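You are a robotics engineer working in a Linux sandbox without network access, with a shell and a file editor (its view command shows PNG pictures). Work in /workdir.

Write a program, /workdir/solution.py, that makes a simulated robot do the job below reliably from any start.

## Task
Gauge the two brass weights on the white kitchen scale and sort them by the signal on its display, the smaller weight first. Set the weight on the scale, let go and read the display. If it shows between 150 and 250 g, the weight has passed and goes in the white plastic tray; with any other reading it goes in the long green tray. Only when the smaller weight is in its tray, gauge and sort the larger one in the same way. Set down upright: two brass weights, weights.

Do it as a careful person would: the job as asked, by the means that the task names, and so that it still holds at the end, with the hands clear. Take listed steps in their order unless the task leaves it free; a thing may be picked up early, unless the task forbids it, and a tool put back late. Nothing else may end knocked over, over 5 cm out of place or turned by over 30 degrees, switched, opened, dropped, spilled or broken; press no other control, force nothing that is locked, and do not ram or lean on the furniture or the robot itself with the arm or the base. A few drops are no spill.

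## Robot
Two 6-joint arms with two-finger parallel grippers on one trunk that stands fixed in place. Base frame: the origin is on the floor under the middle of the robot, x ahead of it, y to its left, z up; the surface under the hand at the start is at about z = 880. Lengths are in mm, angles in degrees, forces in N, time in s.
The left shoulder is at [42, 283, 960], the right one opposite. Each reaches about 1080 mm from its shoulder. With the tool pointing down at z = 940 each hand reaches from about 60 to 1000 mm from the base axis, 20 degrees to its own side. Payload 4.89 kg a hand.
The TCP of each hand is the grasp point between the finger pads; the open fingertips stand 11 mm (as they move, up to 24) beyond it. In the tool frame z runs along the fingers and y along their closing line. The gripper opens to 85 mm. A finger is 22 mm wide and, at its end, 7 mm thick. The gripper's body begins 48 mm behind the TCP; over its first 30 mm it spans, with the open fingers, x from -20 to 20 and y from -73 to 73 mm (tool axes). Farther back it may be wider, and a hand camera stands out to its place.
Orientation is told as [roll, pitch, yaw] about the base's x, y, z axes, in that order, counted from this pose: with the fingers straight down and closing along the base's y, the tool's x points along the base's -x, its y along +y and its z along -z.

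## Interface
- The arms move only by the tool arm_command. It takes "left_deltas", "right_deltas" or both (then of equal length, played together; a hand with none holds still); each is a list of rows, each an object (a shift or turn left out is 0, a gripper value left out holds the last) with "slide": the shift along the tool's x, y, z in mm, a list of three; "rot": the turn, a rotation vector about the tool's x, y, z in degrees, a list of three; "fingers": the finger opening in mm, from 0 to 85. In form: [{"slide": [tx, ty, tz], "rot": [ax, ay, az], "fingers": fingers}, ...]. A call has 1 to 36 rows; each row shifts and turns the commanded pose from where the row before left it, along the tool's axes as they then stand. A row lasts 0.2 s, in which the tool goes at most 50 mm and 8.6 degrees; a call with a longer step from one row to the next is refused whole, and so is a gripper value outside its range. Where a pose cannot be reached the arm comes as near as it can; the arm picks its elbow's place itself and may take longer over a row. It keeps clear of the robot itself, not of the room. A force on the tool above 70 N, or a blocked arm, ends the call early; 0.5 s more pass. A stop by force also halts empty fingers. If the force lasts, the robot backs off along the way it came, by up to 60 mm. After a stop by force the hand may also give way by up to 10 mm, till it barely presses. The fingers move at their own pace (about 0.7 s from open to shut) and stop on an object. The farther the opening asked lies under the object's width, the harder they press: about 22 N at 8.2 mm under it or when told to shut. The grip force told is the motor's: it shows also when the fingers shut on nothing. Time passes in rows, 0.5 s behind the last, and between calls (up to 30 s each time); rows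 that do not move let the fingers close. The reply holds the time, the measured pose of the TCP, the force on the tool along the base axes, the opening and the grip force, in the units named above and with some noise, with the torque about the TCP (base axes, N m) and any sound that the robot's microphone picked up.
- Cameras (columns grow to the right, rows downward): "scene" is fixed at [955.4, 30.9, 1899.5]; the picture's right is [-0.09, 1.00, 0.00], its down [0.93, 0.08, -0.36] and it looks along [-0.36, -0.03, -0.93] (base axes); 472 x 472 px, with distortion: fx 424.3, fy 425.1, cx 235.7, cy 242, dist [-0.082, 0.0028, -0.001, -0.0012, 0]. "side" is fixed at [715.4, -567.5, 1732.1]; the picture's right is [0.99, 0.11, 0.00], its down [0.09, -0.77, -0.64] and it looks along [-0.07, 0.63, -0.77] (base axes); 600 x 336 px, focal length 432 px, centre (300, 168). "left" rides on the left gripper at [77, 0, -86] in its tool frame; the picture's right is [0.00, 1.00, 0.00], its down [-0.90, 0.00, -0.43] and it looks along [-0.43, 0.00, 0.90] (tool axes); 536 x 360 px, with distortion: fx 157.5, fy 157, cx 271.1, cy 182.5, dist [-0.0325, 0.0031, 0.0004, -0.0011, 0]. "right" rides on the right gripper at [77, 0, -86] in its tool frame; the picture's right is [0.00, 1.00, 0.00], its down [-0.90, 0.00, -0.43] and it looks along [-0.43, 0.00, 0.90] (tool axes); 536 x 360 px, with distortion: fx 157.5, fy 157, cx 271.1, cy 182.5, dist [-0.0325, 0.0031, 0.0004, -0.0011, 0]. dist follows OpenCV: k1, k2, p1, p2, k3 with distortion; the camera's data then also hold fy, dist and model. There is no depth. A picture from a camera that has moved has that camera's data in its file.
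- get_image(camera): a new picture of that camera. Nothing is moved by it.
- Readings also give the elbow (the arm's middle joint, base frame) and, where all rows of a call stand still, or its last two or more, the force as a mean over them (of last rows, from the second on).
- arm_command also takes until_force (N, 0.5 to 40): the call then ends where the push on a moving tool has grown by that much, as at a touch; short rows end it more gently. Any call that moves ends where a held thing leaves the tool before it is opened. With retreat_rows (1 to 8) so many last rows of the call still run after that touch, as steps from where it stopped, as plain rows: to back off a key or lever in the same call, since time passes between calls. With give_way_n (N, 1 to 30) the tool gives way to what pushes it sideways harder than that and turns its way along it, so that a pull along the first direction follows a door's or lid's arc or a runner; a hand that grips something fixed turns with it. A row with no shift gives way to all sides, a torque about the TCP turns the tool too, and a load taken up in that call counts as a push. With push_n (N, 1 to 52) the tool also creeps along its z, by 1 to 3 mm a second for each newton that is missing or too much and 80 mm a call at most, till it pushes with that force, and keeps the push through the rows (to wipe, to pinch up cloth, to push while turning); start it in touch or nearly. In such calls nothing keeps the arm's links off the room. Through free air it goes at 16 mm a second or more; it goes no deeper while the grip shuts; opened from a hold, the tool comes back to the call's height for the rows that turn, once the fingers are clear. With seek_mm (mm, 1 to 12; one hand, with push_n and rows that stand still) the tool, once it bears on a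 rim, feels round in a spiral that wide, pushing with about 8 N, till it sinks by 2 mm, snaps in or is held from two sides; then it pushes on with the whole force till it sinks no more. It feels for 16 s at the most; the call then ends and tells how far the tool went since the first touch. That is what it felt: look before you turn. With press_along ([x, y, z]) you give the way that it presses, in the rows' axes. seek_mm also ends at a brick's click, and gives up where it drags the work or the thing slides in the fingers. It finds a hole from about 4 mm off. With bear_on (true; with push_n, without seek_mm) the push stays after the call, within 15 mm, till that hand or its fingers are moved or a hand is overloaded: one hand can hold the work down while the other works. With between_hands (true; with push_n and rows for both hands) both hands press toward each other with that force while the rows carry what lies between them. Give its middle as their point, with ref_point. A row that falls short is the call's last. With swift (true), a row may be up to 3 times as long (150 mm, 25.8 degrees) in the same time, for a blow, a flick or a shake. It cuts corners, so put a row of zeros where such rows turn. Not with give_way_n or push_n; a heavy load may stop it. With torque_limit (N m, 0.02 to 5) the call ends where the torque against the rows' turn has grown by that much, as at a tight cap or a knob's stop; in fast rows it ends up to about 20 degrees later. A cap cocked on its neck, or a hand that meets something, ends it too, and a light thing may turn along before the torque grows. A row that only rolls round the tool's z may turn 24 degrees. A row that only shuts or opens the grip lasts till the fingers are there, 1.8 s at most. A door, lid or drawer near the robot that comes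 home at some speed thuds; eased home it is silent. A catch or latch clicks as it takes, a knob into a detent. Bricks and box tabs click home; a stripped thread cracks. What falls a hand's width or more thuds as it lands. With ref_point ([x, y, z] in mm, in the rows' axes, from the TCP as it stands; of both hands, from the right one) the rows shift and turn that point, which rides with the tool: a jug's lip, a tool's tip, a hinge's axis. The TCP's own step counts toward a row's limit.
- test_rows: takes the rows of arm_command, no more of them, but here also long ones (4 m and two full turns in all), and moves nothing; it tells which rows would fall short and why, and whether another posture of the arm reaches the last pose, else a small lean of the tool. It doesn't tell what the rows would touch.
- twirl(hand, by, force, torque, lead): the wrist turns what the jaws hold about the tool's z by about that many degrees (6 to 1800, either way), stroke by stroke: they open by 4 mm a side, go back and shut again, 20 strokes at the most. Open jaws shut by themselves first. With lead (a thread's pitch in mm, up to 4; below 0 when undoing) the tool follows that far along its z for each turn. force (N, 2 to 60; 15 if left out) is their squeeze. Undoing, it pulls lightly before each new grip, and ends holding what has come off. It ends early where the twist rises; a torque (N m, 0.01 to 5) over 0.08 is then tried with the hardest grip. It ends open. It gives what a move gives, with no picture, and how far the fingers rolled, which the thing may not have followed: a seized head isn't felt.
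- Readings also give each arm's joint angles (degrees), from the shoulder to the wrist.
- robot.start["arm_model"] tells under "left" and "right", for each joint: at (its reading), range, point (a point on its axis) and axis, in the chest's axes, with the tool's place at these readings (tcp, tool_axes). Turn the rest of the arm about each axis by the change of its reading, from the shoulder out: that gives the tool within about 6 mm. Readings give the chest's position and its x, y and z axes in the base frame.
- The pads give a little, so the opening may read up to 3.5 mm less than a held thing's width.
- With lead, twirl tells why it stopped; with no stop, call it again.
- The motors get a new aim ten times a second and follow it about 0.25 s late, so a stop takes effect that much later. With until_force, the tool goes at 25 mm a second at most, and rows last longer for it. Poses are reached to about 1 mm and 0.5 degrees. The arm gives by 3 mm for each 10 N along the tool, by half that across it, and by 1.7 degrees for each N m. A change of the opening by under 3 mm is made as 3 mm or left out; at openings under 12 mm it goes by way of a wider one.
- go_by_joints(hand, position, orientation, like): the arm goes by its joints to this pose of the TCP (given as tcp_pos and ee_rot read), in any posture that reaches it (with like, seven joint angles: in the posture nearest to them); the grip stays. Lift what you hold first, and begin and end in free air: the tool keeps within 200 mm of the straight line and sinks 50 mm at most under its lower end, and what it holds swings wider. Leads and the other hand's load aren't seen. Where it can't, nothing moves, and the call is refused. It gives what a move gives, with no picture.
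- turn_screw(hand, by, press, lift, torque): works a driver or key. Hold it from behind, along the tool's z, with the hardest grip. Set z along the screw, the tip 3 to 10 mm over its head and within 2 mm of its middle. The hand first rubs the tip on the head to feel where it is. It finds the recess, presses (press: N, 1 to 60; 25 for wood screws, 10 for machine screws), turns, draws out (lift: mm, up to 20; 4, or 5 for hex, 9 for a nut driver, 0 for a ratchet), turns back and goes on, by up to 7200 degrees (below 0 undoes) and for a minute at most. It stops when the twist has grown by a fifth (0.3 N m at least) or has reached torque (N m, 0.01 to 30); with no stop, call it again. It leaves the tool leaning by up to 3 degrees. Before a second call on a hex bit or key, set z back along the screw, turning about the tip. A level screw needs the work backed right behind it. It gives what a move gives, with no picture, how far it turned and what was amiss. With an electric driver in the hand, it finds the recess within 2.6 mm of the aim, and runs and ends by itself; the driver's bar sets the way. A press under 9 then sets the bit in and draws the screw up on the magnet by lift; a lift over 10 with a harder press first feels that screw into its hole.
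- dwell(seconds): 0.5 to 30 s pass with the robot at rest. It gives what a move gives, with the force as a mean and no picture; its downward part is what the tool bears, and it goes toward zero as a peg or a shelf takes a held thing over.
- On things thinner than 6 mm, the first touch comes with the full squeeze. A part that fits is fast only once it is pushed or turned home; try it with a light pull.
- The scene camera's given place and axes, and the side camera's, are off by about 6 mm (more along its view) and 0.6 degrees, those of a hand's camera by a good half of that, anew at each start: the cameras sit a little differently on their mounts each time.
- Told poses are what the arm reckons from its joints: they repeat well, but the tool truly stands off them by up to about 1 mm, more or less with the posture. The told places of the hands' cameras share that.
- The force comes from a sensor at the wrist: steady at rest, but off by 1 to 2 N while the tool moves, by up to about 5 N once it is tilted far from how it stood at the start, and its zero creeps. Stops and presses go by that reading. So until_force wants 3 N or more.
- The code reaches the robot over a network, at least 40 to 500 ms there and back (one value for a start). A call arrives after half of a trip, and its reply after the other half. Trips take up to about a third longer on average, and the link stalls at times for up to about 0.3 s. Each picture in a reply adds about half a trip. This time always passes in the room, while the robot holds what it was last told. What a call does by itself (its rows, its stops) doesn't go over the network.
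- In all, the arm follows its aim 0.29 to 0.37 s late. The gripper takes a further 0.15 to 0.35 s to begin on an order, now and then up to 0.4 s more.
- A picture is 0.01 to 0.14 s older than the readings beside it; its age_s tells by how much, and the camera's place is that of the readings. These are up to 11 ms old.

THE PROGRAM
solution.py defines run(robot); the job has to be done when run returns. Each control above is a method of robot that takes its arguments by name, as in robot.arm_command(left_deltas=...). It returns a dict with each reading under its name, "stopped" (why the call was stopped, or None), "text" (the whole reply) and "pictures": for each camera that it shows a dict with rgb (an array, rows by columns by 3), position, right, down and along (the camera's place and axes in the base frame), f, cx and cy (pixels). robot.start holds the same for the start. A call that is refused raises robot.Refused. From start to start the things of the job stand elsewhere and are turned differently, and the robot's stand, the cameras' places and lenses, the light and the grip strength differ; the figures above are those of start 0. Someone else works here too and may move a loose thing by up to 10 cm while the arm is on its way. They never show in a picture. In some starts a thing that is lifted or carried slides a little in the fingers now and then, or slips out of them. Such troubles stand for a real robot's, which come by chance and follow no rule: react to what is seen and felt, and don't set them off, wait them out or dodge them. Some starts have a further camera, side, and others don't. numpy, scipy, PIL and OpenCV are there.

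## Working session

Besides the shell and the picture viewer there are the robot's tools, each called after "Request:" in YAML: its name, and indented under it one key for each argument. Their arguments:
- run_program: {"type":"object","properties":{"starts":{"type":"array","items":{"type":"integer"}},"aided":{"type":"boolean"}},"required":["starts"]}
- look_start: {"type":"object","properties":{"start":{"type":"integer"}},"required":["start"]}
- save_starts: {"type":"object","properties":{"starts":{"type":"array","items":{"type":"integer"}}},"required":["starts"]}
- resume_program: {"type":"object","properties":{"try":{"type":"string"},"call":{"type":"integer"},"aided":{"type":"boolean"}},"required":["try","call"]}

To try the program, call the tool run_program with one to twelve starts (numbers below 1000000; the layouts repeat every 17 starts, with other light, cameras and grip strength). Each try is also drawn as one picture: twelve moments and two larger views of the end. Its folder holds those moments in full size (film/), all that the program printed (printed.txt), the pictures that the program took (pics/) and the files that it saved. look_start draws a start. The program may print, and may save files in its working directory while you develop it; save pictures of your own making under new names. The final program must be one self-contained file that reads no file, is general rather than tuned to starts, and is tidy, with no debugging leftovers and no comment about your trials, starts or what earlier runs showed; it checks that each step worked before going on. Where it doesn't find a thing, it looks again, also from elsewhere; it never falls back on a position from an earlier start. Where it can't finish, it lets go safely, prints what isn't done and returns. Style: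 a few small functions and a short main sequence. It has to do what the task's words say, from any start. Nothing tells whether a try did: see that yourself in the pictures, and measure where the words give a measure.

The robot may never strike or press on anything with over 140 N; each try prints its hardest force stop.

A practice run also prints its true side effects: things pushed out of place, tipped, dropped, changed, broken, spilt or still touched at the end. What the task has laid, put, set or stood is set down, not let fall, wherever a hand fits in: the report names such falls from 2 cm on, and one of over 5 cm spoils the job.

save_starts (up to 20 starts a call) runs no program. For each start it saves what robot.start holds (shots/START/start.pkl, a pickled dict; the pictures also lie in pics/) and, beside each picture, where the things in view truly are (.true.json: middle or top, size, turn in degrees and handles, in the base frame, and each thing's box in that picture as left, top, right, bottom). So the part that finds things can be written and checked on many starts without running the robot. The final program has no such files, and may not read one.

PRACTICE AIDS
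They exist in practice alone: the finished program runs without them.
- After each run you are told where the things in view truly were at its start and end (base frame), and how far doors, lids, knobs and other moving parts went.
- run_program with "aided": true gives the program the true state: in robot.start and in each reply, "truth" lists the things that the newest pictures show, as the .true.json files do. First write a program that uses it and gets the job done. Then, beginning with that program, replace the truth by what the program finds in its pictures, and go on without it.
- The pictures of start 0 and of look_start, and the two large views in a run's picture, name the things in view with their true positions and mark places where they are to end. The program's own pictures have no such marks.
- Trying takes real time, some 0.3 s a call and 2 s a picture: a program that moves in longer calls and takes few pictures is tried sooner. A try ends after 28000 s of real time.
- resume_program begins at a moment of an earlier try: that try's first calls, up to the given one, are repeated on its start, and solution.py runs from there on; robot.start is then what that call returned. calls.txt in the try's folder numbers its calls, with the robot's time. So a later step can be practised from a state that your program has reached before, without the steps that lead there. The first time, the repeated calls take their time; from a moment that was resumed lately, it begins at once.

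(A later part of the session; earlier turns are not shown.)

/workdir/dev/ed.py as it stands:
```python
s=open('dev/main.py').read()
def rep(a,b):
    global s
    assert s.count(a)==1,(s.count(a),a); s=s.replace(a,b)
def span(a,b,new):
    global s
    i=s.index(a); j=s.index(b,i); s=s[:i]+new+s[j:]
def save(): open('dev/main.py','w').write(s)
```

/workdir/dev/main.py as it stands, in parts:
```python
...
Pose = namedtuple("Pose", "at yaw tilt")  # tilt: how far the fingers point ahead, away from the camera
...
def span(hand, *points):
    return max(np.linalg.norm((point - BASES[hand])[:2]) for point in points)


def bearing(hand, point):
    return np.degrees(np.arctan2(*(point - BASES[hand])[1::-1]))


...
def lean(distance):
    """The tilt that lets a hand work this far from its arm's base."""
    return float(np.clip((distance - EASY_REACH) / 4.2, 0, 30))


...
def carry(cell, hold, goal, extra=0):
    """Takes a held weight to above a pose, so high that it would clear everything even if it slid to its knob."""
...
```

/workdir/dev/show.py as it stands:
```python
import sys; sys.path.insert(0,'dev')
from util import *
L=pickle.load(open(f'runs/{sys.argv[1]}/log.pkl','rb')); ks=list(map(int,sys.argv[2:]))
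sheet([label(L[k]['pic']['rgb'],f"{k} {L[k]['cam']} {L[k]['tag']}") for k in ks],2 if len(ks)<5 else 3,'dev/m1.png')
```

View /workdir/dev/m1.png

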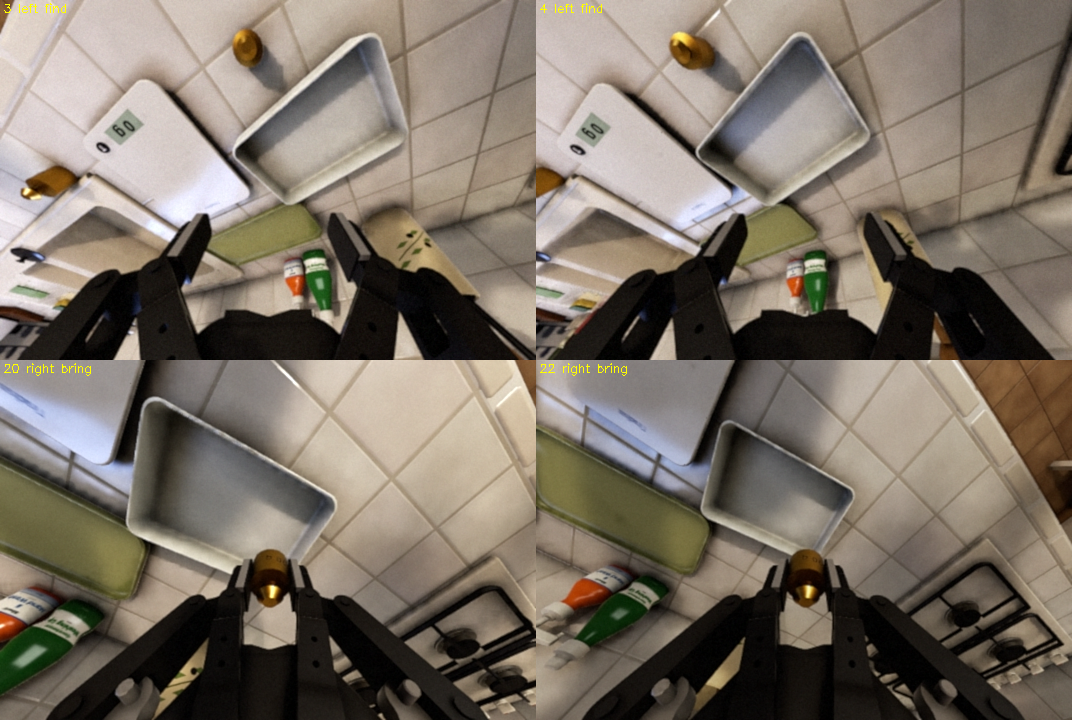

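```bash
cd /workdir && python3 dev/show.py 021_start8 31 32 33 28; grep -h -A1 'bring' runs/020_start{0,9,5}/trace.txt | grep kitchen
```

```text
113   see box kitchen scale [670.0, -65.0, 880.0] 0.0 0.57  err [0.0, 1.0, 0.0] 0.0
211   see box kitchen scale [672.0, -65.0, 880.0] 0.0 0.40  err [2.0, 1.0, 0.0] 0.0
264   see box kitchen scale [670.0, -65.0, 880.0] 0.0 0.16  err [0.0, 1.0, 0.0] 0.0
104   see box kitchen scale [635.0, -30.0, 880.0] 0.0 0.57  err [0.0, 0.0, 0.0] 0.0
211   see box kitchen scale [638.0, -30.0, 880.0] 0.0 0.28  err [2.0, 0.0, 0.0] 0.0
252   see box kitchen scale [638.0, -30.0, 880.0] 0.0 0.24  err [2.0, 0.0, 0.0] 0.0
132   see box kitchen scale [608.0, -30.0, 880.0] 0.0 0.43  err [2.0, 0.0, 0.0] 0.0
240   see box kitchen scale [605.0, -30.0, 880.0] 0.0 0.56  err [0.0, 0.0, 0.0] 0.0
```

View /workdir/dev/m1.png

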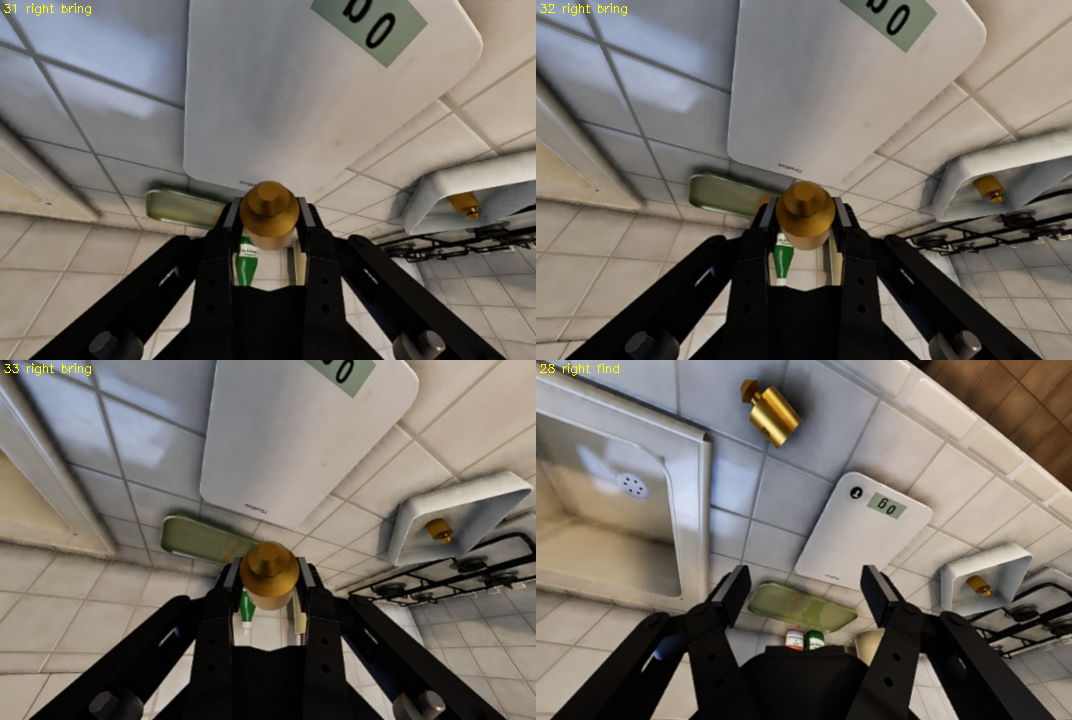

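```bash
cd /workdir && python3 - <<'E'
import sys; sys.path.insert(0,'dev')
import ed
ed.rep("carry(cell, hold, Pose(release.at, bearing(hold.hand, release.at), hold.grasp.tilt), extra)","carry(cell, hold, Pose(release.at, bearing(hold.hand, release.at), lean(span(hold.hand, release.at))), extra)")
ed.save()
E
awk 'length>120{print FILENAME": "FNR": "length}' dev/main.py; cat dev/main.py dev/wrap.py dev/top.py > solution.py && python3 -c "import solution"
```

```text
(no output)
```

Request:
run_program:
  starts: [0,9,8]
  aided: true

```text
start 0: the program ran to its end; ended at 363 s after 205 calls; force stops 0; side effects: none; picture: runs/022_start0/film.png
truly, at the start (base frame, mm): two hundred gram weight middle [576.0, 70.0, 903.0], turned 168.0 degrees; kitchen scale pan top [688.0, -66.0, 898.0], turned -90.0 degrees; tablet tub top [737.0, 233.0, 884.0], turned -9.0 degrees; five hundred gram weight middle [545.0, -237.0, 911.0], turned 84.0 degrees; sponge dish top [925.0, -26.0, 884.0], turned -90.0 degrees; kitchen scale tare button middle [584.0, -121.0, 899.0], slid to -0.0 (shut 0.0, open 2.0); kitchen scale middle [670.0, -66.0, 889.0], turned -90.0 degrees; tablet tub middle [737.0, 233.0, 900.0], turned -9.0 degrees
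truly, at the end (base frame, mm): two hundred gram weight middle [736.0, 230.0, 907.0], turned 175.0 degrees; kitchen scale pan top [688.0, -66.0, 898.0], turned -90.0 degrees; tablet tub top [737.0, 233.0, 884.0], turned -9.0 degrees; five hundred gram weight middle [926.0, -19.0, 915.0], turned 88.0 degrees; sponge dish top [925.0, -26.0, 884.0], turned -90.0 degrees; dishwasher power button middle [426.0, 276.0, 795.0], slid to -0.0 (shut 0.0, open 3.0); kitchen scale tare button middle [584.0, -121.0, 899.0], slid to -0.0 (shut 0.0, open 2.0)
truly, parts that move: kitchen scale tare button slides from 0 (shut) to 2 (open) mm: -0 at the start, -0 to -0 on the way, -0 at the end; soap dispenser pump slides from 0 (shut) to 13 (open) mm: -0 at the start, -0 to -0 on the way, -0 at the end; dishwasher power button slides from 0 (shut) to 3 (open) mm: -0 at the start, -0 to -0 on the way, -0 at the end
Setback: the smaller weight is no longer where it was.
The smaller weight read 200 g and stands in the white tray.
The larger weight read 500 g and stands in the green tray.

start 9: the program ran to its end; ended at 343 s after 197 calls; force stops 0; side effects: none; picture: runs/022_start9/film.png
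truly, at the start (base frame, mm): two hundred gram weight middle [484.0, 48.0, 903.0], turned -138.0 degrees; kitchen scale pan top [653.0, -30.0, 898.0], turned -90.0 degrees; tablet tub top [660.0, 170.0, 884.0], turned -169.0 degrees; five hundred gram weight middle [492.0, -260.0, 911.0], turned 2.0 degrees; sponge dish top [890.0, 10.0, 884.0], turned -90.0 degrees; tablet tub middle [660.0, 170.0, 900.0], turned -169.0 degrees; kitchen scale tare button middle [549.0, -85.0, 899.0], slid to -0.0 (shut 0.0, open 2.0); kitchen scale middle [635.0, -30.0, 889.0], turned -90.0 degrees; dishwasher power button middle [426.0, 276.0, 795.0], slid to -0.0 (shut 0.0, open 3.0); tasting spoon middle [950.0, 273.0, 1027.0], turned 160.0 degrees
truly, at the end (base frame, mm): two hundred gram weight middle [658.0, 167.0, 907.0], turned -130.0 degrees; kitchen scale pan top [653.0, -30.0, 898.0], turned -90.0 degrees; tablet tub top [660.0, 170.0, 884.0], turned -169.0 degrees; five hundred gram weight middle [895.0, 10.0, 915.0], turned 10.0 degrees; sponge dish top [890.0, 10.0, 884.0], turned -90.0 degrees; dishwasher power button middle [426.0, 276.0, 795.0], slid to -0.0 (shut 0.0, open 3.0); kitchen scale tare button middle [549.0, -85.0, 899.0], slid to -0.0 (shut 0.0, open 2.0); tablet tub middle [660.0, 170.0, 900.0], turned -169.0 degrees
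truly, parts that move: kitchen scale tare button slides from 0 (shut) to 2 (open) mm: -0 at the start, -0 to -0 on the way, -0 at the end; dishwasher power button slides from 0 (shut) to 3 (open) mm: -0 at the start, -0 to -0 on the way, -0 at the end; soap dispenser pump slides from 0 (shut) to 13 (open) mm: -0 at the start, -0 to -0 on the way, -0 at the end; dishwasher start button slides from 0 (shut) to 3 (open) mm: -0 at the start, -0 to -0 on the way, -0 at the end; dishwasher door turns from 0 (shut) to 89 (open) degrees: -0 at the start, -0 to -0 on the way, -0 at the end
The smaller weight read 200 g and stands in the white tray.
The larger weight read 500 g and stands in the green tray.

start 8: the program ran to its end; ended at 299 s after 159 calls; force stops 0; side effects: none; picture: runs/022_start8/film.png
truly, at the start (base frame, mm): two hundred gram weight middle [565.0, 72.0, 903.0], turned -136.0 degrees; kitchen scale pan top [738.0, -86.0, 898.0], turned -90.0 degrees; tablet tub top [710.0, 246.0, 884.0], turned 51.0 degrees; five hundred gram weight middle [581.0, -264.0, 911.0], turned 75.0 degrees; sponge dish top [980.0, -84.0, 884.0], turned -98.0 degrees; kitchen scale tare button middle [634.0, -141.0, 899.0], slid to -0.0 (shut 0.0, open 2.0); tablet tub middle [710.0, 246.0, 900.0], turned 51.0 degrees; kitchen scale middle [720.0, -86.0, 889.0], turned -90.0 degrees
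truly, at the end (base frame, mm): two hundred gram weight middle [706.0, 245.0, 907.0], turned -134.0 degrees; kitchen scale pan top [738.0, -86.0, 898.0], turned -90.0 degrees; tablet tub top [710.0, 246.0, 884.0], turned 51.0 degrees; five hundred gram weight middle [981.0, -105.0, 915.0], turned 78.0 degrees; sponge dish top [980.0, -84.0, 884.0], turned -98.0 degrees; dishwasher power button middle [476.0, 276.0, 795.0], slid to -0.0 (shut 0.0, open 3.0); kitchen scale tare button middle [634.0, -141.0, 899.0], slid to -0.0 (shut 0.0, open 2.0); tablet tub middle [710.0, 246.0, 900.0], turned 51.0 degrees
truly, parts that move: kitchen scale tare button slides from 0 (shut) to 2 (open) mm: -0 at the start, -0 to -0 on the way, -0 at the end; soap dispenser pump slides from 0 (shut) to 13 (open) mm: -0 at the start, -0 to -0 on the way, -0 at the end; dishwasher start button slides from 0 (shut) to 3 (open) mm: -0 at the start, -0 to -0 on the way, -0 at the end; dishwasher door turns from 0 (shut) to 89 (open) degrees: -0 at the start, -0 to -0 on the way, -0 at the end; dishwasher power button slides from 0 (shut) to 3 (open) mm: -0 at the start, -0 to -0 on the way, -0 at the end
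Setback: the smaller weight slipped out of the fingers.
The smaller weight read 200 g and stands in the white tray.
The larger weight read 500 g and stands in the green tray.
```

```bash
cd /workdir && grep -h -A1 'bring' runs/022_start{0,9,8}/trace.txt | grep -E 'see box'; cp dev/main.py solution.py && python3 -c "import solution" && md5sum solution.py
```

```text
128   see box kitchen scale [670.0, -65.0, 880.0] 0.0 0.56  err [0.0, 1.0, 0.0] 0.0
183   see box white tray [735.0, 230.0, 880.0] 170.0 0.33  err [-2.0, -3.0, 0.0] -1.0
228   see box kitchen scale [670.0, -65.0, 880.0] 0.0 0.52  err [0.0, 1.0, 0.0] 0.0
276   see box kitchen scale [670.0, -65.0, 880.0] 0.0 0.57  err [0.0, 1.0, 0.0] 0.0
336   see box green tray [928.0, -28.0, 880.0] 90.0 0.39  err [2.0, -2.0, 0.0] 0.0
102   see box kitchen scale [635.0, -30.0, 880.0] 0.0 0.58  err [0.0, 0.0, 0.0] 0.0
159   see box white tray [658.0, 170.0, 880.0] 10.0 0.22  err [-2.0, 0.0, 0.0] -1.0
207   see box kitchen scale [638.0, -30.0, 880.0] 0.0 0.57  err [2.0, 0.0, 0.0] 0.0
249   see box kitchen scale [635.0, -30.0, 880.0] 0.0 0.57  err [0.0, 0.0, 0.0] 0.0
316   see box green tray [892.0, 5.0, 880.0] 90.0 0.30  err [2.0, -5.0, 0.0] 0.0
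67   see box kitchen scale [720.0, -85.0, 880.0] 0.0 0.55  err [0.0, 1.0, 0.0] 0.0
156   see box white tray [705.0, 242.0, 880.0] 50.0 0.35  err [-5.0, -4.0, 0.0] -1.0
208   see box kitchen scale [720.0, -85.0, 880.0] 0.0 0.56  err [0.0, 1.0, 0.0] 0.0
268   see box green tray [982.0, -80.0, 880.0] 82.5 0.30  err [2.0, 4.0, 0.0] 0.5
f0ff6b24fbda443a0b9345728c502b2b  solution.py
```

Request:
run_program:
  starts: [102,103,104,105,106,107,108,109,110]

```text
start 102: the program ran to its end; ended at 272 s after 162 calls; force stops 0; side effects: none; picture: runs/023_start102/film.png
truly, at the start (base frame, mm): two hundred gram weight middle [576.0, 70.0, 903.0], turned 168.0 degrees; kitchen scale pan top [688.0, -66.0, 898.0], turned -90.0 degrees; tablet tub top [737.0, 233.0, 884.0], turned -9.0 degrees; five hundred gram weight middle [545.0, -237.0, 911.0], turned 84.0 degrees; sponge dish top [925.0, -26.0, 884.0], turned -90.0 degrees; kitchen scale tare button middle [584.0, -121.0, 899.0], slid to -0.0 (shut 0.0, open 2.0); kitchen scale middle [670.0, -66.0, 889.0], turned -90.0 degrees; tablet tub middle [737.0, 233.0, 900.0], turned -9.0 degrees; dishwasher power button middle [426.0, 276.0, 795.0], slid to -0.0 (shut 0.0, open 3.0)
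truly, at the end (base frame, mm): two hundred gram weight middle [732.0, 231.0, 907.0], turned 167.0 degrees; kitchen scale pan top [688.0, -66.0, 898.0], turned -90.0 degrees; tablet tub top [737.0, 233.0, 884.0], turned -9.0 degrees; five hundred gram weight middle [926.0, -29.0, 915.0], turned 112.0 degrees; sponge dish top [925.0, -26.0, 884.0], turned -90.0 degrees; dishwasher power button middle [426.0, 276.0, 795.0], slid to -0.0 (shut 0.0, open 3.0); kitchen scale tare button middle [584.0, -121.0, 899.0], slid to -0.0 (shut 0.0, open 2.0)
truly, parts that move: kitchen scale tare button slides from 0 (shut) to 2 (open) mm: -0 at the start, -0 to -0 on the way, -0 at the end; dishwasher power button slides from 0 (shut) to 3 (open) mm: -0 at the start, -0 to -0 on the way, -0 at the end; soap dispenser pump slides from 0 (shut) to 13 (open) mm: -0 at the start, -0 to -0 on the way, -0 at the end; dishwasher start button slides from 0 (shut) to 3 (open) mm: -0 at the start, -0 to -0 on the way, -0 at the end
The smaller weight read 200 g and stands in the white tray.
Setback: the larger weight slipped out of the fingers.
The larger weight read 500 g and stands in the green tray.

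start 103: the program ran to its end; ended at 229 s after 145 calls; force stops 0; side effects: none; picture: runs/023_start103/film.png
truly, at the start (base frame, mm): two hundred gram weight middle [579.0, 167.0, 903.0], turned 14.0 degrees; kitchen scale pan top [688.0, -146.0, 898.0], turned -90.0 degrees; tablet tub top [754.0, 234.0, 884.0], turned 35.0 degrees; five hundred gram weight middle [558.0, -280.0, 911.0], turned -6.0 degrees; sponge dish top [925.0, -106.0, 884.0], turned -90.0 degrees; kitchen scale tare button middle [584.0, -201.0, 899.0], slid to -0.0 (shut 0.0, open 2.0); kitchen scale middle [670.0, -146.0, 889.0], turned -90.0 degrees; dishwasher power button middle [426.0, 276.0, 795.0], slid to -0.0 (shut 0.0, open 3.0)
truly, at the end (base frame, mm): two hundred gram weight middle [753.0, 229.0, 907.0], turned 23.0 degrees; kitchen scale pan top [688.0, -146.0, 898.0], turned -90.0 degrees; tablet tub top [754.0, 234.0, 884.0], turned 35.0 degrees; five hundred gram weight middle [920.0, -105.0, 915.0], turned -11.0 degrees; sponge dish top [925.0, -106.0, 884.0], turned -90.0 degrees; dishwasher power button middle [426.0, 276.0, 795.0], slid to -0.0 (shut 0.0, open 3.0); kitchen scale tare button middle [584.0, -201.0, 899.0], slid to -0.0 (shut 0.0, open 2.0)
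truly, parts that move: kitchen scale tare button slides from 0 (shut) to 2 (open) mm: -0 at the start, -0 to -0 on the way, -0 at the end; dishwasher power button slides from 0 (shut) to 3 (open) mm: -0 at the start, -0 to -0 on the way, -0 at the end; soap dispenser pump slides from 0 (shut) to 13 (open) mm: -0 at the start, -0 to -0 on the way, -0 at the end; dishwasher start button slides from 0 (shut) to 3 (open) mm: -0 at the start, -0 to -0 on the way, -0 at the end
The smaller weight read 200 g and stands in the white tray.
The larger weight read 500 g and stands in the green tray.

start 104: the program ran to its end; ended at 248 s after 169 calls; force stops 0; side effects: none; picture: runs/023_start104/film.png
truly, at the start (base frame, mm): two hundred gram weight middle [578.0, 375.0, 903.0], turned -41.0 degrees; kitchen scale pan top [738.0, 69.0, 898.0], turned -90.0 degrees; tablet tub top [749.0, 243.0, 884.0], turned -2.0 degrees; five hundred gram weight middle [573.0, -86.0, 911.0], turned -161.0 degrees; sponge dish top [986.0, 51.0, 884.0], turned 86.0 degrees; kitchen scale tare button middle [634.0, 14.0, 899.0], slid to -0.0 (shut 0.0, open 2.0); tablet tub middle [749.0, 243.0, 900.0], turned -2.0 degrees
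truly, at the end (base frame, mm): two hundred gram weight middle [745.0, 242.0, 907.0], turned -60.0 degrees; kitchen scale pan top [738.0, 69.0, 898.0], turned -90.0 degrees; tablet tub top [749.0, 243.0, 884.0], turned -2.0 degrees; five hundred gram weight middle [969.0, 74.0, 915.0], turned -124.0 degrees; sponge dish top [986.0, 51.0, 884.0], turned 86.0 degrees; dishwasher power button middle [476.0, 326.0, 795.0], slid to -0.0 (shut 0.0, open 3.0)
truly, parts that move: kitchen scale tare button slides from 0 (shut) to 2 (open) mm: -0 at the start, -0 to -0 on the way, -0 at the end; soap dispenser pump slides from 0 (shut) to 13 (open) mm: -0 at the start, -0 to -0 on the way, -0 at the end; dishwasher power button slides from 0 (shut) to 3 (open) mm: -0 at the start, -0 to -0 on the way, -0 at the end; dishwasher start button slides from 0 (shut) to 3 (open) mm: -0 at the start, -0 to -0 on the way, -0 at the end
Setback: the smaller weight slipped out of the fingers.
The smaller weight read 200 g and stands in the white tray.
Setback: the larger weight slipped out of the fingers.
The larger weight read 500 g and stands in the green tray.

start 105: the program ran to its end; ended at 221 s after 137 calls; force stops 0; side effects: none; picture: runs/023_start105/film.png
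truly, at the start (base frame, mm): two hundred gram weight middle [556.0, 309.0, 903.0], turned 48.0 degrees; kitchen scale pan top [671.0, 20.0, 898.0], turned -90.0 degrees; tablet tub top [675.0, 255.0, 884.0], turned 95.0 degrees; five hundred gram weight middle [552.0, -124.0, 911.0], turned -155.0 degrees; sponge dish top [908.0, 60.0, 884.0], turned -90.0 degrees; kitchen scale tare button middle [567.0, -35.0, 899.0], slid to -0.0 (shut 0.0, open 2.0); tablet tub middle [675.0, 255.0, 900.0], turned 95.0 degrees; kitchen scale middle [653.0, 20.0, 889.0], turned -90.0 degrees; tasting spoon middle [968.0, 323.0, 1027.0], turned 160.0 degrees; dishwasher power button middle [476.0, 326.0, 795.0], slid to -0.0 (shut 0.0, open 3.0); serving spoon middle [1014.0, 350.0, 1043.0], turned 65.0 degrees; pastry spatula middle [993.0, 273.0, 1022.0], turned -110.0 degrees; utensil crock middle [1003.0, 310.0, 962.0], turned -105.0 degrees; slotted spoon middle [1040.0, 297.0, 1037.0], turned -20.0 degrees
truly, at the end (base frame, mm): two hundred gram weight middle [672.0, 253.0, 907.0], turned 48.0 degrees; kitchen scale pan top [671.0, 20.0, 898.0], turned -90.0 degrees; tablet tub top [675.0, 255.0, 884.0], turned 95.0 degrees; five hundred gram weight middle [912.0, 66.0, 915.0], turned -133.0 degrees; sponge dish top [908.0, 60.0, 884.0], turned -90.0 degrees; dishwasher power button middle [476.0, 326.0, 795.0], slid to -0.0 (shut 0.0, open 3.0); tablet tub middle [675.0, 255.0, 900.0], turned 95.0 degrees
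truly, parts that move: kitchen scale tare button slides from 0 (shut) to 2 (open) mm: -0 at the start, -0 to -0 on the way, -0 at the end; dishwasher power button slides from 0 (shut) to 3 (open) mm: -0 at the start, -0 to -0 on the way, -0 at the end; soap dispenser pump slides from 0 (shut) to 13 (open) mm: -0 at the start, -0 to -0 on the way, -0 at the end; dishwasher start button slides from 0 (shut) to 3 (open) mm: -0 at the start, -0 to -0 on the way, -0 at the end; dishwasher door turns from 0 (shut) to 89 (open) degrees: -0 at the start, -0 to -0 on the way, -0 at the end
The smaller weight read 200 g and stands in the white tray.
The larger weight read 500 g and stands in the green tray.

start 106: the program ran to its end; ended at 225 s after 143 calls; force stops 0; side effects: none; picture: runs/023_start106/film.png
truly, at the start (base frame, mm): two hundred gram weight middle [539.0, -53.0, 903.0], turned -74.0 degrees; kitchen scale pan top [638.0, -223.0, 898.0], turned -90.0 degrees; tablet tub top [569.0, 140.0, 884.0], turned 76.0 degrees; five hundred gram weight middle [520.0, -423.0, 911.0], turned -90.0 degrees; sponge dish top [875.0, -183.0, 884.0], turned -90.0 degrees; kitchen scale tare button middle [534.0, -278.0, 899.0], slid to -0.0 (shut 0.0, open 2.0); tablet tub middle [569.0, 140.0, 900.0], turned 76.0 degrees; kitchen scale middle [620.0, -223.0, 889.0], turned -90.0 degrees
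truly, at the end (base frame, mm): two hundred gram weight middle [565.0, 135.0, 907.0], turned -72.0 degrees; kitchen scale pan top [638.0, -223.0, 898.0], turned -90.0 degrees; tablet tub top [569.0, 140.0, 884.0], turned 76.0 degrees; five hundred gram weight middle [870.0, -188.0, 915.0], turned -78.0 degrees; sponge dish top [875.0, -183.0, 884.0], turned -90.0 degrees; kitchen scale tare button middle [534.0, -278.0, 899.0], slid to -0.0 (shut 0.0, open 2.0); dishwasher power button middle [376.0, 276.0, 795.0], slid to -0.0 (shut 0.0, open 3.0); kitchen scale middle [620.0, -223.0, 889.0], turned -90.0 degrees; tablet tub middle [569.0, 140.0, 900.0], turned 76.0 degrees
truly, parts that move: kitchen scale tare button slides from 0 (shut) to 2 (open) mm: -0 at the start, -0 to -0 on the way, -0 at the end; soap dispenser pump slides from 0 (shut) to 13 (open) mm: -0 at the start, -0 to -0 on the way, -0 at the end; dishwasher start button slides from 0 (shut) to 3 (open) mm: -0 at the start, -0 to -0 on the way, -0 at the end; dishwasher power button slides from 0 (shut) to 3 (open) mm: -0 at the start, -0 to -0 on the way, -0 at the end
The smaller weight read 200 g and stands in the white tray.
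The larger weight read 500 g and stands in the green tray.

start 107: the program ran to its end; ended at 284 s after 148 calls; force stops 0; side effects: none; picture: runs/023_start107/film.png
truly, at the start (base frame, mm): two hundred gram weight middle [470.0, 198.0, 903.0], turned 116.0 degrees; kitchen scale pan top [623.0, -30.0, 898.0], turned -90.0 degrees; tablet tub top [653.0, 241.0, 884.0], turned -82.0 degrees; five hundred gram weight middle [480.0, -309.0, 911.0], turned 103.0 degrees; sponge dish top [908.0, -190.0, 884.0], turned 158.0 degrees; tablet tub middle [653.0, 241.0, 900.0], turned -82.0 degrees; kitchen scale tare button middle [519.0, -85.0, 899.0], slid to -0.0 (shut 0.0, open 2.0); kitchen scale middle [605.0, -30.0, 889.0], turned -90.0 degrees; tasting spoon middle [920.0, 273.0, 1027.0], turned 160.0 degrees
truly, at the end (base frame, mm): two hundred gram weight middle [650.0, 238.0, 907.0], turned 123.0 degrees; kitchen scale pan top [623.0, -30.0, 898.0], turned -90.0 degrees; tablet tub top [653.0, 241.0, 884.0], turned -82.0 degrees; five hundred gram weight middle [909.0, -184.0, 915.0], turned 99.0 degrees; sponge dish top [908.0, -190.0, 884.0], turned 158.0 degrees; dishwasher power button middle [426.0, 276.0, 795.0], slid to -0.0 (shut 0.0, open 3.0); tablet tub middle [653.0, 241.0, 900.0], turned -82.0 degrees; kitchen scale tare button middle [519.0, -85.0, 899.0], slid to -0.0 (shut 0.0, open 2.0)
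truly, parts that move: kitchen scale tare button slides from 0 (shut) to 2 (open) mm: -0 at the start, -0 to -0 on the way, -0 at the end; soap dispenser pump slides from 0 (shut) to 13 (open) mm: -0 at the start, -0 to -0 on the way, -0 at the end; dishwasher power button slides from 0 (shut) to 3 (open) mm: -0 at the start, -0 to -0 on the way, -0 at the end; dishwasher start button slides from 0 (shut) to 3 (open) mm: -0 at the start, -0 to -0 on the way, -0 at the end; dishwasher door turns from 0 (shut) to 89 (open) degrees: -0 at the start, -0 to -0 on the way, -0 at the end
The smaller weight read 200 g and stands in the white tray.
The larger weight read 500 g and stands in the green tray.

start 108: the program ran to its end; ended at 281 s after 182 calls; force stops 0; side effects: none; picture: runs/023_start108/film.png
truly, at the start (base frame, mm): two hundred gram weight middle [568.0, 107.0, 903.0], turned -173.0 degrees; kitchen scale pan top [688.0, -145.0, 898.0], turned -90.0 degrees; tablet tub top [586.0, 256.0, 884.0], turned -72.0 degrees; five hundred gram weight middle [567.0, -275.0, 911.0], turned 125.0 degrees; sponge dish top [927.0, -115.0, 884.0], turned 83.0 degrees; kitchen scale tare button middle [584.0, -200.0, 899.0], slid to -0.0 (shut 0.0, open 2.0); tablet tub middle [586.0, 256.0, 900.0], turned -72.0 degrees; kitchen scale middle [670.0, -145.0, 889.0], turned -90.0 degrees
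truly, at the end (base frame, mm): two hundred gram weight middle [584.0, 249.0, 907.0], turned 157.0 degrees; kitchen scale pan top [688.0, -145.0, 898.0], turned -90.0 degrees; tablet tub top [586.0, 256.0, 884.0], turned -72.0 degrees; five hundred gram weight middle [929.0, -121.0, 915.0], turned 85.0 degrees; sponge dish top [927.0, -115.0, 884.0], turned 83.0 degrees; tablet tub middle [586.0, 256.0, 900.0], turned -72.0 degrees; dishwasher power button middle [426.0, 276.0, 795.0], slid to -0.0 (shut 0.0, open 3.0); kitchen scale tare button middle [584.0, -200.0, 899.0], slid to -0.0 (shut 0.0, open 2.0)
truly, parts that move: kitchen scale tare button slides from 0 (shut) to 2 (open) mm: -0 at the start, -0 to -0 on the way, -0 at the end; soap dispenser pump slides from 0 (shut) to 13 (open) mm: -0 at the start, -0 to -0 on the way, -0 at the end; dishwasher door turns from 0 (shut) to 89 (open) degrees: -0 at the start, -0 to -0 on the way, -0 at the end; dishwasher start button slides from 0 (shut) to 3 (open) mm: -0 at the start, -0 to -0 on the way, -0 at the end; dishwasher power button slides from 0 (shut) to 3 (open) mm: -0 at the start, -0 to -0 on the way, -0 at the end
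Setback: the smaller weight slipped out of the fingers.
The smaller weight read 200 g and stands in the white tray.
Setback: the larger weight slipped out of the fingers.
The larger weight read 500 g and stands in the green tray.

start 109: the program ran to its end; ended at 277 s after 173 calls; force stops 0; side effects: none; picture: runs/023_start109/film.png
truly, at the start (base frame, mm): two hundred gram weight middle [607.0, -57.0, 903.0], turned -177.0 degrees; kitchen scale pan top [688.0, -175.0, 898.0], turned -90.0 degrees; tablet tub top [705.0, 276.0, 884.0], turned -180.0 degrees; five hundred gram weight middle [568.0, -305.0, 911.0], turned 53.0 degrees; sponge dish top [936.0, -191.0, 884.0], turned 94.0 degrees; kitchen scale tare button middle [584.0, -230.0, 899.0], slid to -0.0 (shut 0.0, open 2.0); tablet tub middle [705.0, 276.0, 900.0], turned -180.0 degrees; kitchen scale middle [670.0, -175.0, 889.0], turned -90.0 degrees
truly, at the end (base frame, mm): two hundred gram weight middle [703.0, 273.0, 907.0], turned 135.0 degrees; kitchen scale pan top [688.0, -175.0, 898.0], turned -90.0 degrees; tablet tub top [705.0, 276.0, 884.0], turned -180.0 degrees; five hundred gram weight middle [940.0, -195.0, 915.0], turned 19.0 degrees; sponge dish top [936.0, -191.0, 884.0], turned 94.0 degrees; kitchen scale tare button middle [584.0, -230.0, 899.0], slid to -0.0 (shut 0.0, open 2.0); dishwasher power button middle [426.0, 276.0, 795.0], slid to -0.0 (shut 0.0, open 3.0); tablet tub middle [705.0, 276.0, 900.0], turned -180.0 degrees; kitchen scale middle [670.0, -175.0, 889.0], turned -90.0 degrees
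truly, parts that move: kitchen scale tare button slides from 0 (shut) to 2 (open) mm: -0 at the start, -0 to -0 on the way, -0 at the end; soap dispenser pump slides from 0 (shut) to 13 (open) mm: -0 at the start, -0 to -0 on the way, -0 at the end; dishwasher power button slides from 0 (shut) to 3 (open) mm: -0 at the start, -0 to -0 on the way, -0 at the end
The smaller weight read 200 g and stands in the white tray.
The larger weight read 500 g and stands in the green tray.

start 110: the program ran to its end; ended at 283 s after 178 calls; force stops 0; side effects: none; picture: runs/023_start110/film.png
truly, at the start (base frame, mm): two hundred gram weight middle [565.0, 72.0, 903.0], turned -136.0 degrees; kitchen scale pan top [738.0, -86.0, 898.0], turned -90.0 degrees; tablet tub top [710.0, 246.0, 884.0], turned 51.0 degrees; five hundred gram weight middle [581.0, -264.0, 911.0], turned 75.0 degrees; sponge dish top [980.0, -84.0, 884.0], turned -98.0 degrees; kitchen scale tare button middle [634.0, -141.0, 899.0], slid to -0.0 (shut 0.0, open 2.0); kitchen scale middle [720.0, -86.0, 889.0], turned -90.0 degrees; tablet tub middle [710.0, 246.0, 900.0], turned 51.0 degrees; dishwasher power button middle [476.0, 276.0, 795.0], slid to -0.0 (shut 0.0, open 3.0)
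truly, at the end (base frame, mm): two hundred gram weight middle [706.0, 242.0, 907.0], turned -123.0 degrees; kitchen scale pan top [738.0, -86.0, 898.0], turned -90.0 degrees; tablet tub top [710.0, 246.0, 884.0], turned 51.0 degrees; five hundred gram weight middle [978.0, -108.0, 915.0], turned 78.0 degrees; sponge dish top [980.0, -84.0, 884.0], turned -98.0 degrees; dishwasher power button middle [476.0, 276.0, 795.0], slid to -0.0 (shut 0.0, open 3.0); kitchen scale tare button middle [634.0, -141.0, 899.0], slid to -0.0 (shut 0.0, open 2.0); tablet tub middle [710.0, 246.0, 900.0], turned 51.0 degrees
truly, parts that move: kitchen scale tare button slides from 0 (shut) to 2 (open) mm: -0 at the start, -0 to -0 on the way, -0 at the end; dishwasher power button slides from 0 (shut) to 3 (open) mm: -0 at the start, -0 to -0 on the way, -0 at the end; soap dispenser pump slides from 0 (shut) to 13 (open) mm: -0 at the start, -0 to -0 on the way, -0 at the end; dishwasher start button slides from 0 (shut) to 3 (open) mm: -0 at the start, -0 to -0 on the way, -0 at the end; dishwasher door turns from 0 (shut) to 89 (open) degrees: -0 at the start, -0 to -0 on the way, -0 at the end
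The smaller weight read 200 g and stands in the white tray.
The larger weight read 500 g and stands in the green tray.
```

Request:
run_program:
  starts: [111,112,113,114,115,116,117,118]

```text
start 111: the program ran to its end; ended at 234 s after 157 calls; force stops 0; side effects: none; picture: runs/024_start111/film.png
truly, at the start (base frame, mm): two hundred gram weight middle [484.0, 48.0, 903.0], turned -138.0 degrees; kitchen scale pan top [653.0, -30.0, 898.0], turned -90.0 degrees; tablet tub top [660.0, 170.0, 884.0], turned -169.0 degrees; five hundred gram weight middle [492.0, -260.0, 911.0], turned 2.0 degrees; sponge dish top [890.0, 10.0, 884.0], turned -90.0 degrees; tablet tub middle [660.0, 170.0, 900.0], turned -169.0 degrees; kitchen scale tare button middle [549.0, -85.0, 899.0], slid to -0.0 (shut 0.0, open 2.0); kitchen scale middle [635.0, -30.0, 889.0], turned -90.0 degrees; dishwasher power button middle [426.0, 276.0, 795.0], slid to -0.0 (shut 0.0, open 3.0); dishwasher start button middle [426.0, -84.0, 795.0], slid to -0.0 (shut 0.0, open 3.0); tasting spoon middle [950.0, 273.0, 1027.0], turned 160.0 degrees
truly, at the end (base frame, mm): two hundred gram weight middle [654.0, 163.0, 907.0], turned -153.0 degrees; kitchen scale pan top [653.0, -30.0, 898.0], turned -90.0 degrees; tablet tub top [660.0, 170.0, 884.0], turned -169.0 degrees; five hundred gram weight middle [894.0, 9.0, 915.0], turned 19.0 degrees; sponge dish top [890.0, 10.0, 884.0], turned -90.0 degrees; dishwasher power button middle [426.0, 276.0, 795.0], slid to -0.0 (shut 0.0, open 3.0); kitchen scale tare button middle [549.0, -85.0, 899.0], slid to -0.0 (shut 0.0, open 2.0); tablet tub middle [660.0, 170.0, 900.0], turned -169.0 degrees
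truly, parts that move: kitchen scale tare button slides from 0 (shut) to 2 (open) mm: -0 at the start, -0 to -0 on the way, -0 at the end; dishwasher power button slides from 0 (shut) to 3 (open) mm: -0 at the start, -0 to -0 on the way, -0 at the end; dishwasher start button slides from 0 (shut) to 3 (open) mm: -0 at the start, -0 to -0 on the way, -0 at the end; soap dispenser pump slides from 0 (shut) to 13 (open) mm: -0 at the start, -0 to -0 on the way, -0 at the end; dishwasher door turns from 0 (shut) to 89 (open) degrees: -0 at the start, -0 to -0 on the way, -0 at the end
Setback: the smaller weight is no longer where it was.
The smaller weight read 200 g and stands in the white tray.
The larger weight read 500 g and stands in the green tray.

start 112: the program ran to its end; ended at 506 s after 258 calls; force stops 0; side effects: weight tipped; picture: runs/024_start112/film.png
truly, at the start (base frame, mm): two hundred gram weight middle [514.0, -65.0, 903.0], turned 79.0 degrees; kitchen scale pan top [638.0, -225.0, 898.0], turned -90.0 degrees; tablet tub top [590.0, 170.0, 884.0], turned -124.0 degrees; five hundred gram weight middle [488.0, -364.0, 911.0], turned 83.0 degrees; sponge dish top [849.0, -184.0, 884.0], turned 81.0 degrees; kitchen scale tare button middle [534.0, -280.0, 899.0], slid to -0.0 (shut 0.0, open 2.0); kitchen scale middle [620.0, -225.0, 889.0], turned -90.0 degrees; tablet tub middle [590.0, 170.0, 900.0], turned -124.0 degrees; dishwasher power button middle [376.0, 226.0, 795.0], slid to -0.0 (shut 0.0, open 3.0)
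truly, at the end (base frame, mm): two hundred gram weight middle [611.0, 43.0, 895.0], turned 10.0 degrees; kitchen scale pan top [638.0, -225.0, 898.0], turned -90.0 degrees; tablet tub top [588.0, 178.0, 884.0], turned -126.0 degrees; five hundred gram weight middle [488.0, -364.0, 911.0], turned 83.0 degrees; sponge dish top [849.0, -184.0, 884.0], turned 81.0 degrees; kitchen scale tare button middle [534.0, -280.0, 899.0], slid to -0.0 (shut 0.0, open 2.0); kitchen scale middle [620.0, -225.0, 889.0], turned -90.0 degrees; dishwasher power button middle [376.0, 226.0, 795.0], slid to -0.0 (shut 0.0, open 3.0); tablet tub middle [588.0, 178.0, 900.0], turned -126.0 degrees
truly, parts that move: kitchen scale tare button slides from 0 (shut) to 2 (open) mm: -0 at the start, -0 to -0 on the way, -0 at the end; dishwasher power button slides from 0 (shut) to 3 (open) mm: -0 at the start, -0 to -0 on the way, -0 at the end; soap dispenser pump slides from 0 (shut) to 13 (open) mm: -0 at the start, -0 to -0 on the way, -0 at the end; dishwasher start button slides from 0 (shut) to 3 (open) mm: -0 at the start, -0 to -0 on the way, -0 at the end
Setback: the smaller weight slipped out of the fingers.
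Setback: the smaller weight slipped out of the fingers.
Setback: the fingers did not get round the smaller weight.
Setback: the smaller weight is no longer where it was.
Setback: the smaller weight is no longer where it was.
Setback: the smaller weight is no longer where it was.
Setback: the smaller weight is no longer where it was.
Setback: the smaller weight is no longer where it was.
Setback: the smaller weight is no longer where it was.
Setback: the fingers did not get round the smaller weight.
Setback: the smaller weight is no longer where it was.
Setback: the smaller weight is no longer where it was.
Setback: the smaller weight is no longer where it was.
Not done: sorting the smaller weight and sorting the larger weight; the smaller weight could not be stood in place on the white tray.

start 113: the program ran to its end; ended at 256 s after 150 calls; force stops 0; side effects: none; picture: runs/024_start113/film.png
truly, at the start (base frame, mm): two hundred gram weight middle [572.0, 102.0, 903.0], turned 78.0 degrees; kitchen scale pan top [697.0, -30.0, 898.0], turned -90.0 degrees; tablet tub top [717.0, 191.0, 884.0], turned 170.0 degrees; five hundred gram weight middle [596.0, -260.0, 911.0], turned 122.0 degrees; sponge dish top [934.0, 10.0, 884.0], turned -90.0 degrees; kitchen scale tare button middle [593.0, -85.0, 899.0], slid to -0.0 (shut 0.0, open 2.0); tablet tub middle [717.0, 191.0, 900.0], turned 170.0 degrees; kitchen scale middle [679.0, -30.0, 889.0], turned -90.0 degrees
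truly, at the end (base frame, mm): two hundred gram weight middle [711.0, 185.0, 907.0], turned 72.0 degrees; kitchen scale pan top [697.0, -30.0, 898.0], turned -90.0 degrees; tablet tub top [717.0, 191.0, 884.0], turned 170.0 degrees; five hundred gram weight middle [938.0, 11.0, 915.0], turned 140.0 degrees; sponge dish top [934.0, 10.0, 884.0], turned -90.0 degrees; dishwasher power button middle [476.0, 276.0, 795.0], slid to -0.0 (shut 0.0, open 3.0)
truly, parts that move: kitchen scale tare button slides from 0 (shut) to 2 (open) mm: -0 at the start, -0 to -0 on the way, -0 at the end; soap dispenser pump slides from 0 (shut) to 13 (open) mm: -0 at the start, -0 to -0 on the way, -0 at the end; dishwasher door turns from 0 (shut) to 89 (open) degrees: -0 at the start, -0 to -0 on the way, -0 at the end; dishwasher start button slides from 0 (shut) to 3 (open) mm: -0 at the start, -0 to -0 on the way, -0 at the end; dishwasher power button slides from 0 (shut) to 3 (open) mm: -0 at the start, -0 to -0 on the way, -0 at the end
The smaller weight read 200 g and stands in the white tray.
The larger weight read 500 g and stands in the green tray.

start 114: the program ran to its end; ended at 316 s after 183 calls; force stops 0; side effects: none; picture: runs/024_start114/film.png
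truly, at the start (base frame, mm): two hundred gram weight middle [617.0, 10.0, 903.0], turned 14.0 degrees; kitchen scale pan top [738.0, -159.0, 898.0], turned -90.0 degrees; tablet tub top [829.0, 176.0, 884.0], turned 177.0 degrees; five hundred gram weight middle [620.0, -359.0, 911.0], turned -90.0 degrees; sponge dish top [975.0, -119.0, 884.0], turned -90.0 degrees; kitchen scale tare button middle [634.0, -214.0, 899.0], slid to -0.0 (shut 0.0, open 2.0); kitchen scale middle [720.0, -159.0, 889.0], turned -90.0 degrees; tablet tub middle [829.0, 176.0, 900.0], turned 177.0 degrees
truly, at the end (base frame, mm): two hundred gram weight middle [826.0, 172.0, 907.0], turned -1.0 degrees; kitchen scale pan top [738.0, -159.0, 898.0], turned -90.0 degrees; tablet tub top [829.0, 176.0, 884.0], turned 177.0 degrees; five hundred gram weight middle [979.0, -115.0, 915.0], turned -88.0 degrees; sponge dish top [975.0, -119.0, 884.0], turned -90.0 degrees; dishwasher power button middle [476.0, 326.0, 795.0], slid to -0.0 (shut 0.0, open 3.0); kitchen scale tare button middle [634.0, -214.0, 899.0], slid to -0.0 (shut 0.0, open 2.0)
truly, parts that move: kitchen scale tare button slides from 0 (shut) to 2 (open) mm: -0 at the start, -0 to -0 on the way, -0 at the end; soap dispenser pump slides from 0 (shut) to 13 (open) mm: -0 at the start, -0 to -0 on the way, -0 at the end; dishwasher start button slides from 0 (shut) to 3 (open) mm: -0 at the start, -0 to -0 on the way, -0 at the end; dishwasher power button slides from 0 (shut) to 3 (open) mm: -0 at the start, -0 to -0 on the way, -0 at the end
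Setback: the smaller weight slipped out of the fingers.
The smaller weight read 200 g and stands in the white tray.
Setback: the larger weight slipped out of the fingers.
The larger weight read 500 g and stands in the green tray.

start 115: the program ran to its end; ended at 322 s after 161 calls; force stops 0; side effects: none; picture: runs/024_start115/film.png
truly, at the start (base frame, mm): two hundred gram weight middle [621.0, 249.0, 903.0], turned 84.0 degrees; kitchen scale pan top [715.0, -30.0, 898.0], turned -90.0 degrees; tablet tub top [743.0, 192.0, 884.0], turned 92.0 degrees; five hundred gram weight middle [647.0, -205.0, 911.0], turned 52.0 degrees; sponge dish top [952.0, 10.0, 884.0], turned -90.0 degrees; kitchen scale tare button middle [611.0, -85.0, 899.0], slid to -0.0 (shut 0.0, open 2.0); kitchen scale middle [697.0, -30.0, 889.0], turned -90.0 degrees
truly, at the end (base frame, mm): two hundred gram weight middle [736.0, 189.0, 907.0], turned 82.0 degrees; kitchen scale pan top [715.0, -30.0, 898.0], turned -90.0 degrees; tablet tub top [743.0, 192.0, 884.0], turned 92.0 degrees; five hundred gram weight middle [930.0, 13.0, 915.0], turned 66.0 degrees; sponge dish top [952.0, 10.0, 884.0], turned -90.0 degrees; dishwasher power button middle [476.0, 276.0, 795.0], slid to -0.0 (shut 0.0, open 3.0)
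truly, parts that move: kitchen scale tare button slides from 0 (shut) to 2 (open) mm: -0 at the start, -0 to -0 on the way, -0 at the end; soap dispenser pump slides from 0 (shut) to 13 (open) mm: -0 at the start, -0 to -0 on the way, -0 at the end; dishwasher power button slides from 0 (shut) to 3 (open) mm: -0 at the start, -0 to -0 on the way, -0 at the end
Setback: the smaller weight slipped out of the fingers.
The smaller weight read 200 g and stands in the white tray.
The larger weight read 500 g and stands in the green tray.

start 116: the program ran to its end; ended at 257 s after 146 calls; force stops 0; side effects: none; picture: runs/024_start116/film.png
truly, at the start (base frame, mm): two hundred gram weight middle [539.0, 95.0, 903.0], turned -58.0 degrees; kitchen scale pan top [688.0, -166.0, 898.0], turned -90.0 degrees; tablet tub top [790.0, 275.0, 884.0], turned 115.0 degrees; five hundred gram weight middle [570.0, -366.0, 911.0], turned -90.0 degrees; sponge dish top [895.0, -129.0, 884.0], turned -80.0 degrees; kitchen scale tare button middle [584.0, -221.0, 899.0], slid to -0.0 (shut 0.0, open 2.0); kitchen scale middle [670.0, -166.0, 889.0], turned -90.0 degrees; tablet tub middle [790.0, 275.0, 900.0], turned 115.0 degrees
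truly, at the end (base frame, mm): two hundred gram weight middle [790.0, 272.0, 907.0], turned -61.0 degrees; kitchen scale pan top [688.0, -166.0, 898.0], turned -90.0 degrees; tablet tub top [790.0, 275.0, 884.0], turned 115.0 degrees; five hundred gram weight middle [902.0, -135.0, 915.0], turned -85.0 degrees; sponge dish top [895.0, -129.0, 884.0], turned -80.0 degrees; dishwasher power button middle [426.0, 326.0, 795.0], slid to -0.0 (shut 0.0, open 3.0); kitchen scale tare button middle [584.0, -221.0, 899.0], slid to -0.0 (shut 0.0, open 2.0)
truly, parts that move: kitchen scale tare button slides from 0 (shut) to 2 (open) mm: -0 at the start, -0 to -0 on the way, -0 at the end; soap dispenser pump slides from 0 (shut) to 13 (open) mm: -0 at the start, -0 to -0 on the way, -0 at the end; dishwasher start button slides from 0 (shut) to 3 (open) mm: -0 at the start, -0 to -0 on the way, -0 at the end; dishwasher power button slides from 0 (shut) to 3 (open) mm: -0 at the start, -0 to -0 on the way, -0 at the end
The smaller weight read 200 g and stands in the white tray.
The larger weight read 500 g and stands in the green tray.

start 117: the program ran to its end; ended at 258 s after 144 calls; force stops 0; side effects: none; picture: runs/024_start117/film.png
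truly, at the start (base frame, mm): two hundred gram weight middle [605.0, -1.0, 903.0], turned -77.0 degrees; kitchen scale pan top [688.0, -198.0, 898.0], turned -90.0 degrees; tablet tub top [734.0, 23.0, 884.0], turned 99.0 degrees; five hundred gram weight middle [570.0, -398.0, 911.0], turned -90.0 degrees; sponge dish top [918.0, -193.0, 884.0], turned -86.0 degrees; kitchen scale tare button middle [584.0, -253.0, 899.0], slid to -0.0 (shut 0.0, open 2.0); kitchen scale middle [670.0, -198.0, 889.0], turned -90.0 degrees; tablet tub middle [734.0, 23.0, 900.0], turned 99.0 degrees; dishwasher power button middle [426.0, 276.0, 795.0], slid to -0.0 (shut 0.0, open 3.0)
truly, at the end (base frame, mm): two hundred gram weight middle [726.0, 23.0, 907.0], turned -89.0 degrees; kitchen scale pan top [688.0, -198.0, 898.0], turned -90.0 degrees; tablet tub top [734.0, 23.0, 884.0], turned 99.0 degrees; five hundred gram weight middle [915.0, -196.0, 915.0], turned -82.0 degrees; sponge dish top [918.0, -193.0, 884.0], turned -86.0 degrees; kitchen scale tare button middle [584.0, -253.0, 899.0], slid to -0.0 (shut 0.0, open 2.0); dishwasher power button middle [426.0, 276.0, 795.0], slid to -0.0 (shut 0.0, open 3.0); kitchen scale middle [670.0, -198.0, 889.0], turned -90.0 degrees
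truly, parts that move: kitchen scale tare button slides from 0 (shut) to 2 (open) mm: -0 at the start, -0 to -0 on the way, -0 at the end; dishwasher power button slides from 0 (shut) to 3 (open) mm: -0 at the start, -0 to -0 on the way, -0 at the end; soap dispenser pump slides from 0 (shut) to 13 (open) mm: -0 at the start, -0 to -0 on the way, -0 at the end
The smaller weight read 200 g and stands in the white tray.
The larger weight read 500 g and stands in the green tray.

start 118: the program ran to its end; ended at 291 s after 160 calls; force stops 0; side effects: none; picture: runs/024_start118/film.png
truly, at the start (base frame, mm): two hundred gram weight middle [538.0, 23.0, 903.0], turned -24.0 degrees; kitchen scale pan top [688.0, -127.0, 898.0], turned -90.0 degrees; tablet tub top [783.0, 221.0, 884.0], turned -163.0 degrees; five hundred gram weight middle [572.0, -353.0, 911.0], turned -30.0 degrees; sponge dish top [930.0, -177.0, 884.0], turned -82.0 degrees; kitchen scale tare button middle [584.0, -182.0, 899.0], slid to -0.0 (shut 0.0, open 2.0); kitchen scale middle [670.0, -127.0, 889.0], turned -90.0 degrees; dishwasher power button middle [426.0, 226.0, 795.0], slid to -0.0 (shut 0.0, open 3.0)
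truly, at the end (base frame, mm): two hundred gram weight middle [782.0, 217.0, 907.0], turned -17.0 degrees; kitchen scale pan top [688.0, -127.0, 898.0], turned -90.0 degrees; tablet tub top [783.0, 221.0, 884.0], turned -163.0 degrees; five hundred gram weight middle [936.0, -181.0, 915.0], turned -18.0 degrees; sponge dish top [930.0, -177.0, 884.0], turned -82.0 degrees; kitchen scale tare button middle [584.0, -182.0, 899.0], slid to -0.0 (shut 0.0, open 2.0); dishwasher power button middle [426.0, 226.0, 795.0], slid to -0.0 (shut 0.0, open 3.0)
truly, parts that move: kitchen scale tare button slides from 0 (shut) to 2 (open) mm: -0 at the start, -0 to -0 on the way, -0 at the end; dishwasher power button slides from 0 (shut) to 3 (open) mm: -0 at the start, -0 to -0 on the way, -0 at the end; soap dispenser pump slides from 0 (shut) to 13 (open) mm: -0 at the start, -0 to -0 on the way, -0 at the end; dishwasher door turns from 0 (shut) to 89 (open) degrees: -0 at the start, -0 to -0 on the way, -0 at the end
Setback: the smaller weight is no longer where it was.
The smaller weight read 200 g and stands in the white tray.
The larger weight read 500 g and stands in the green tray.
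```

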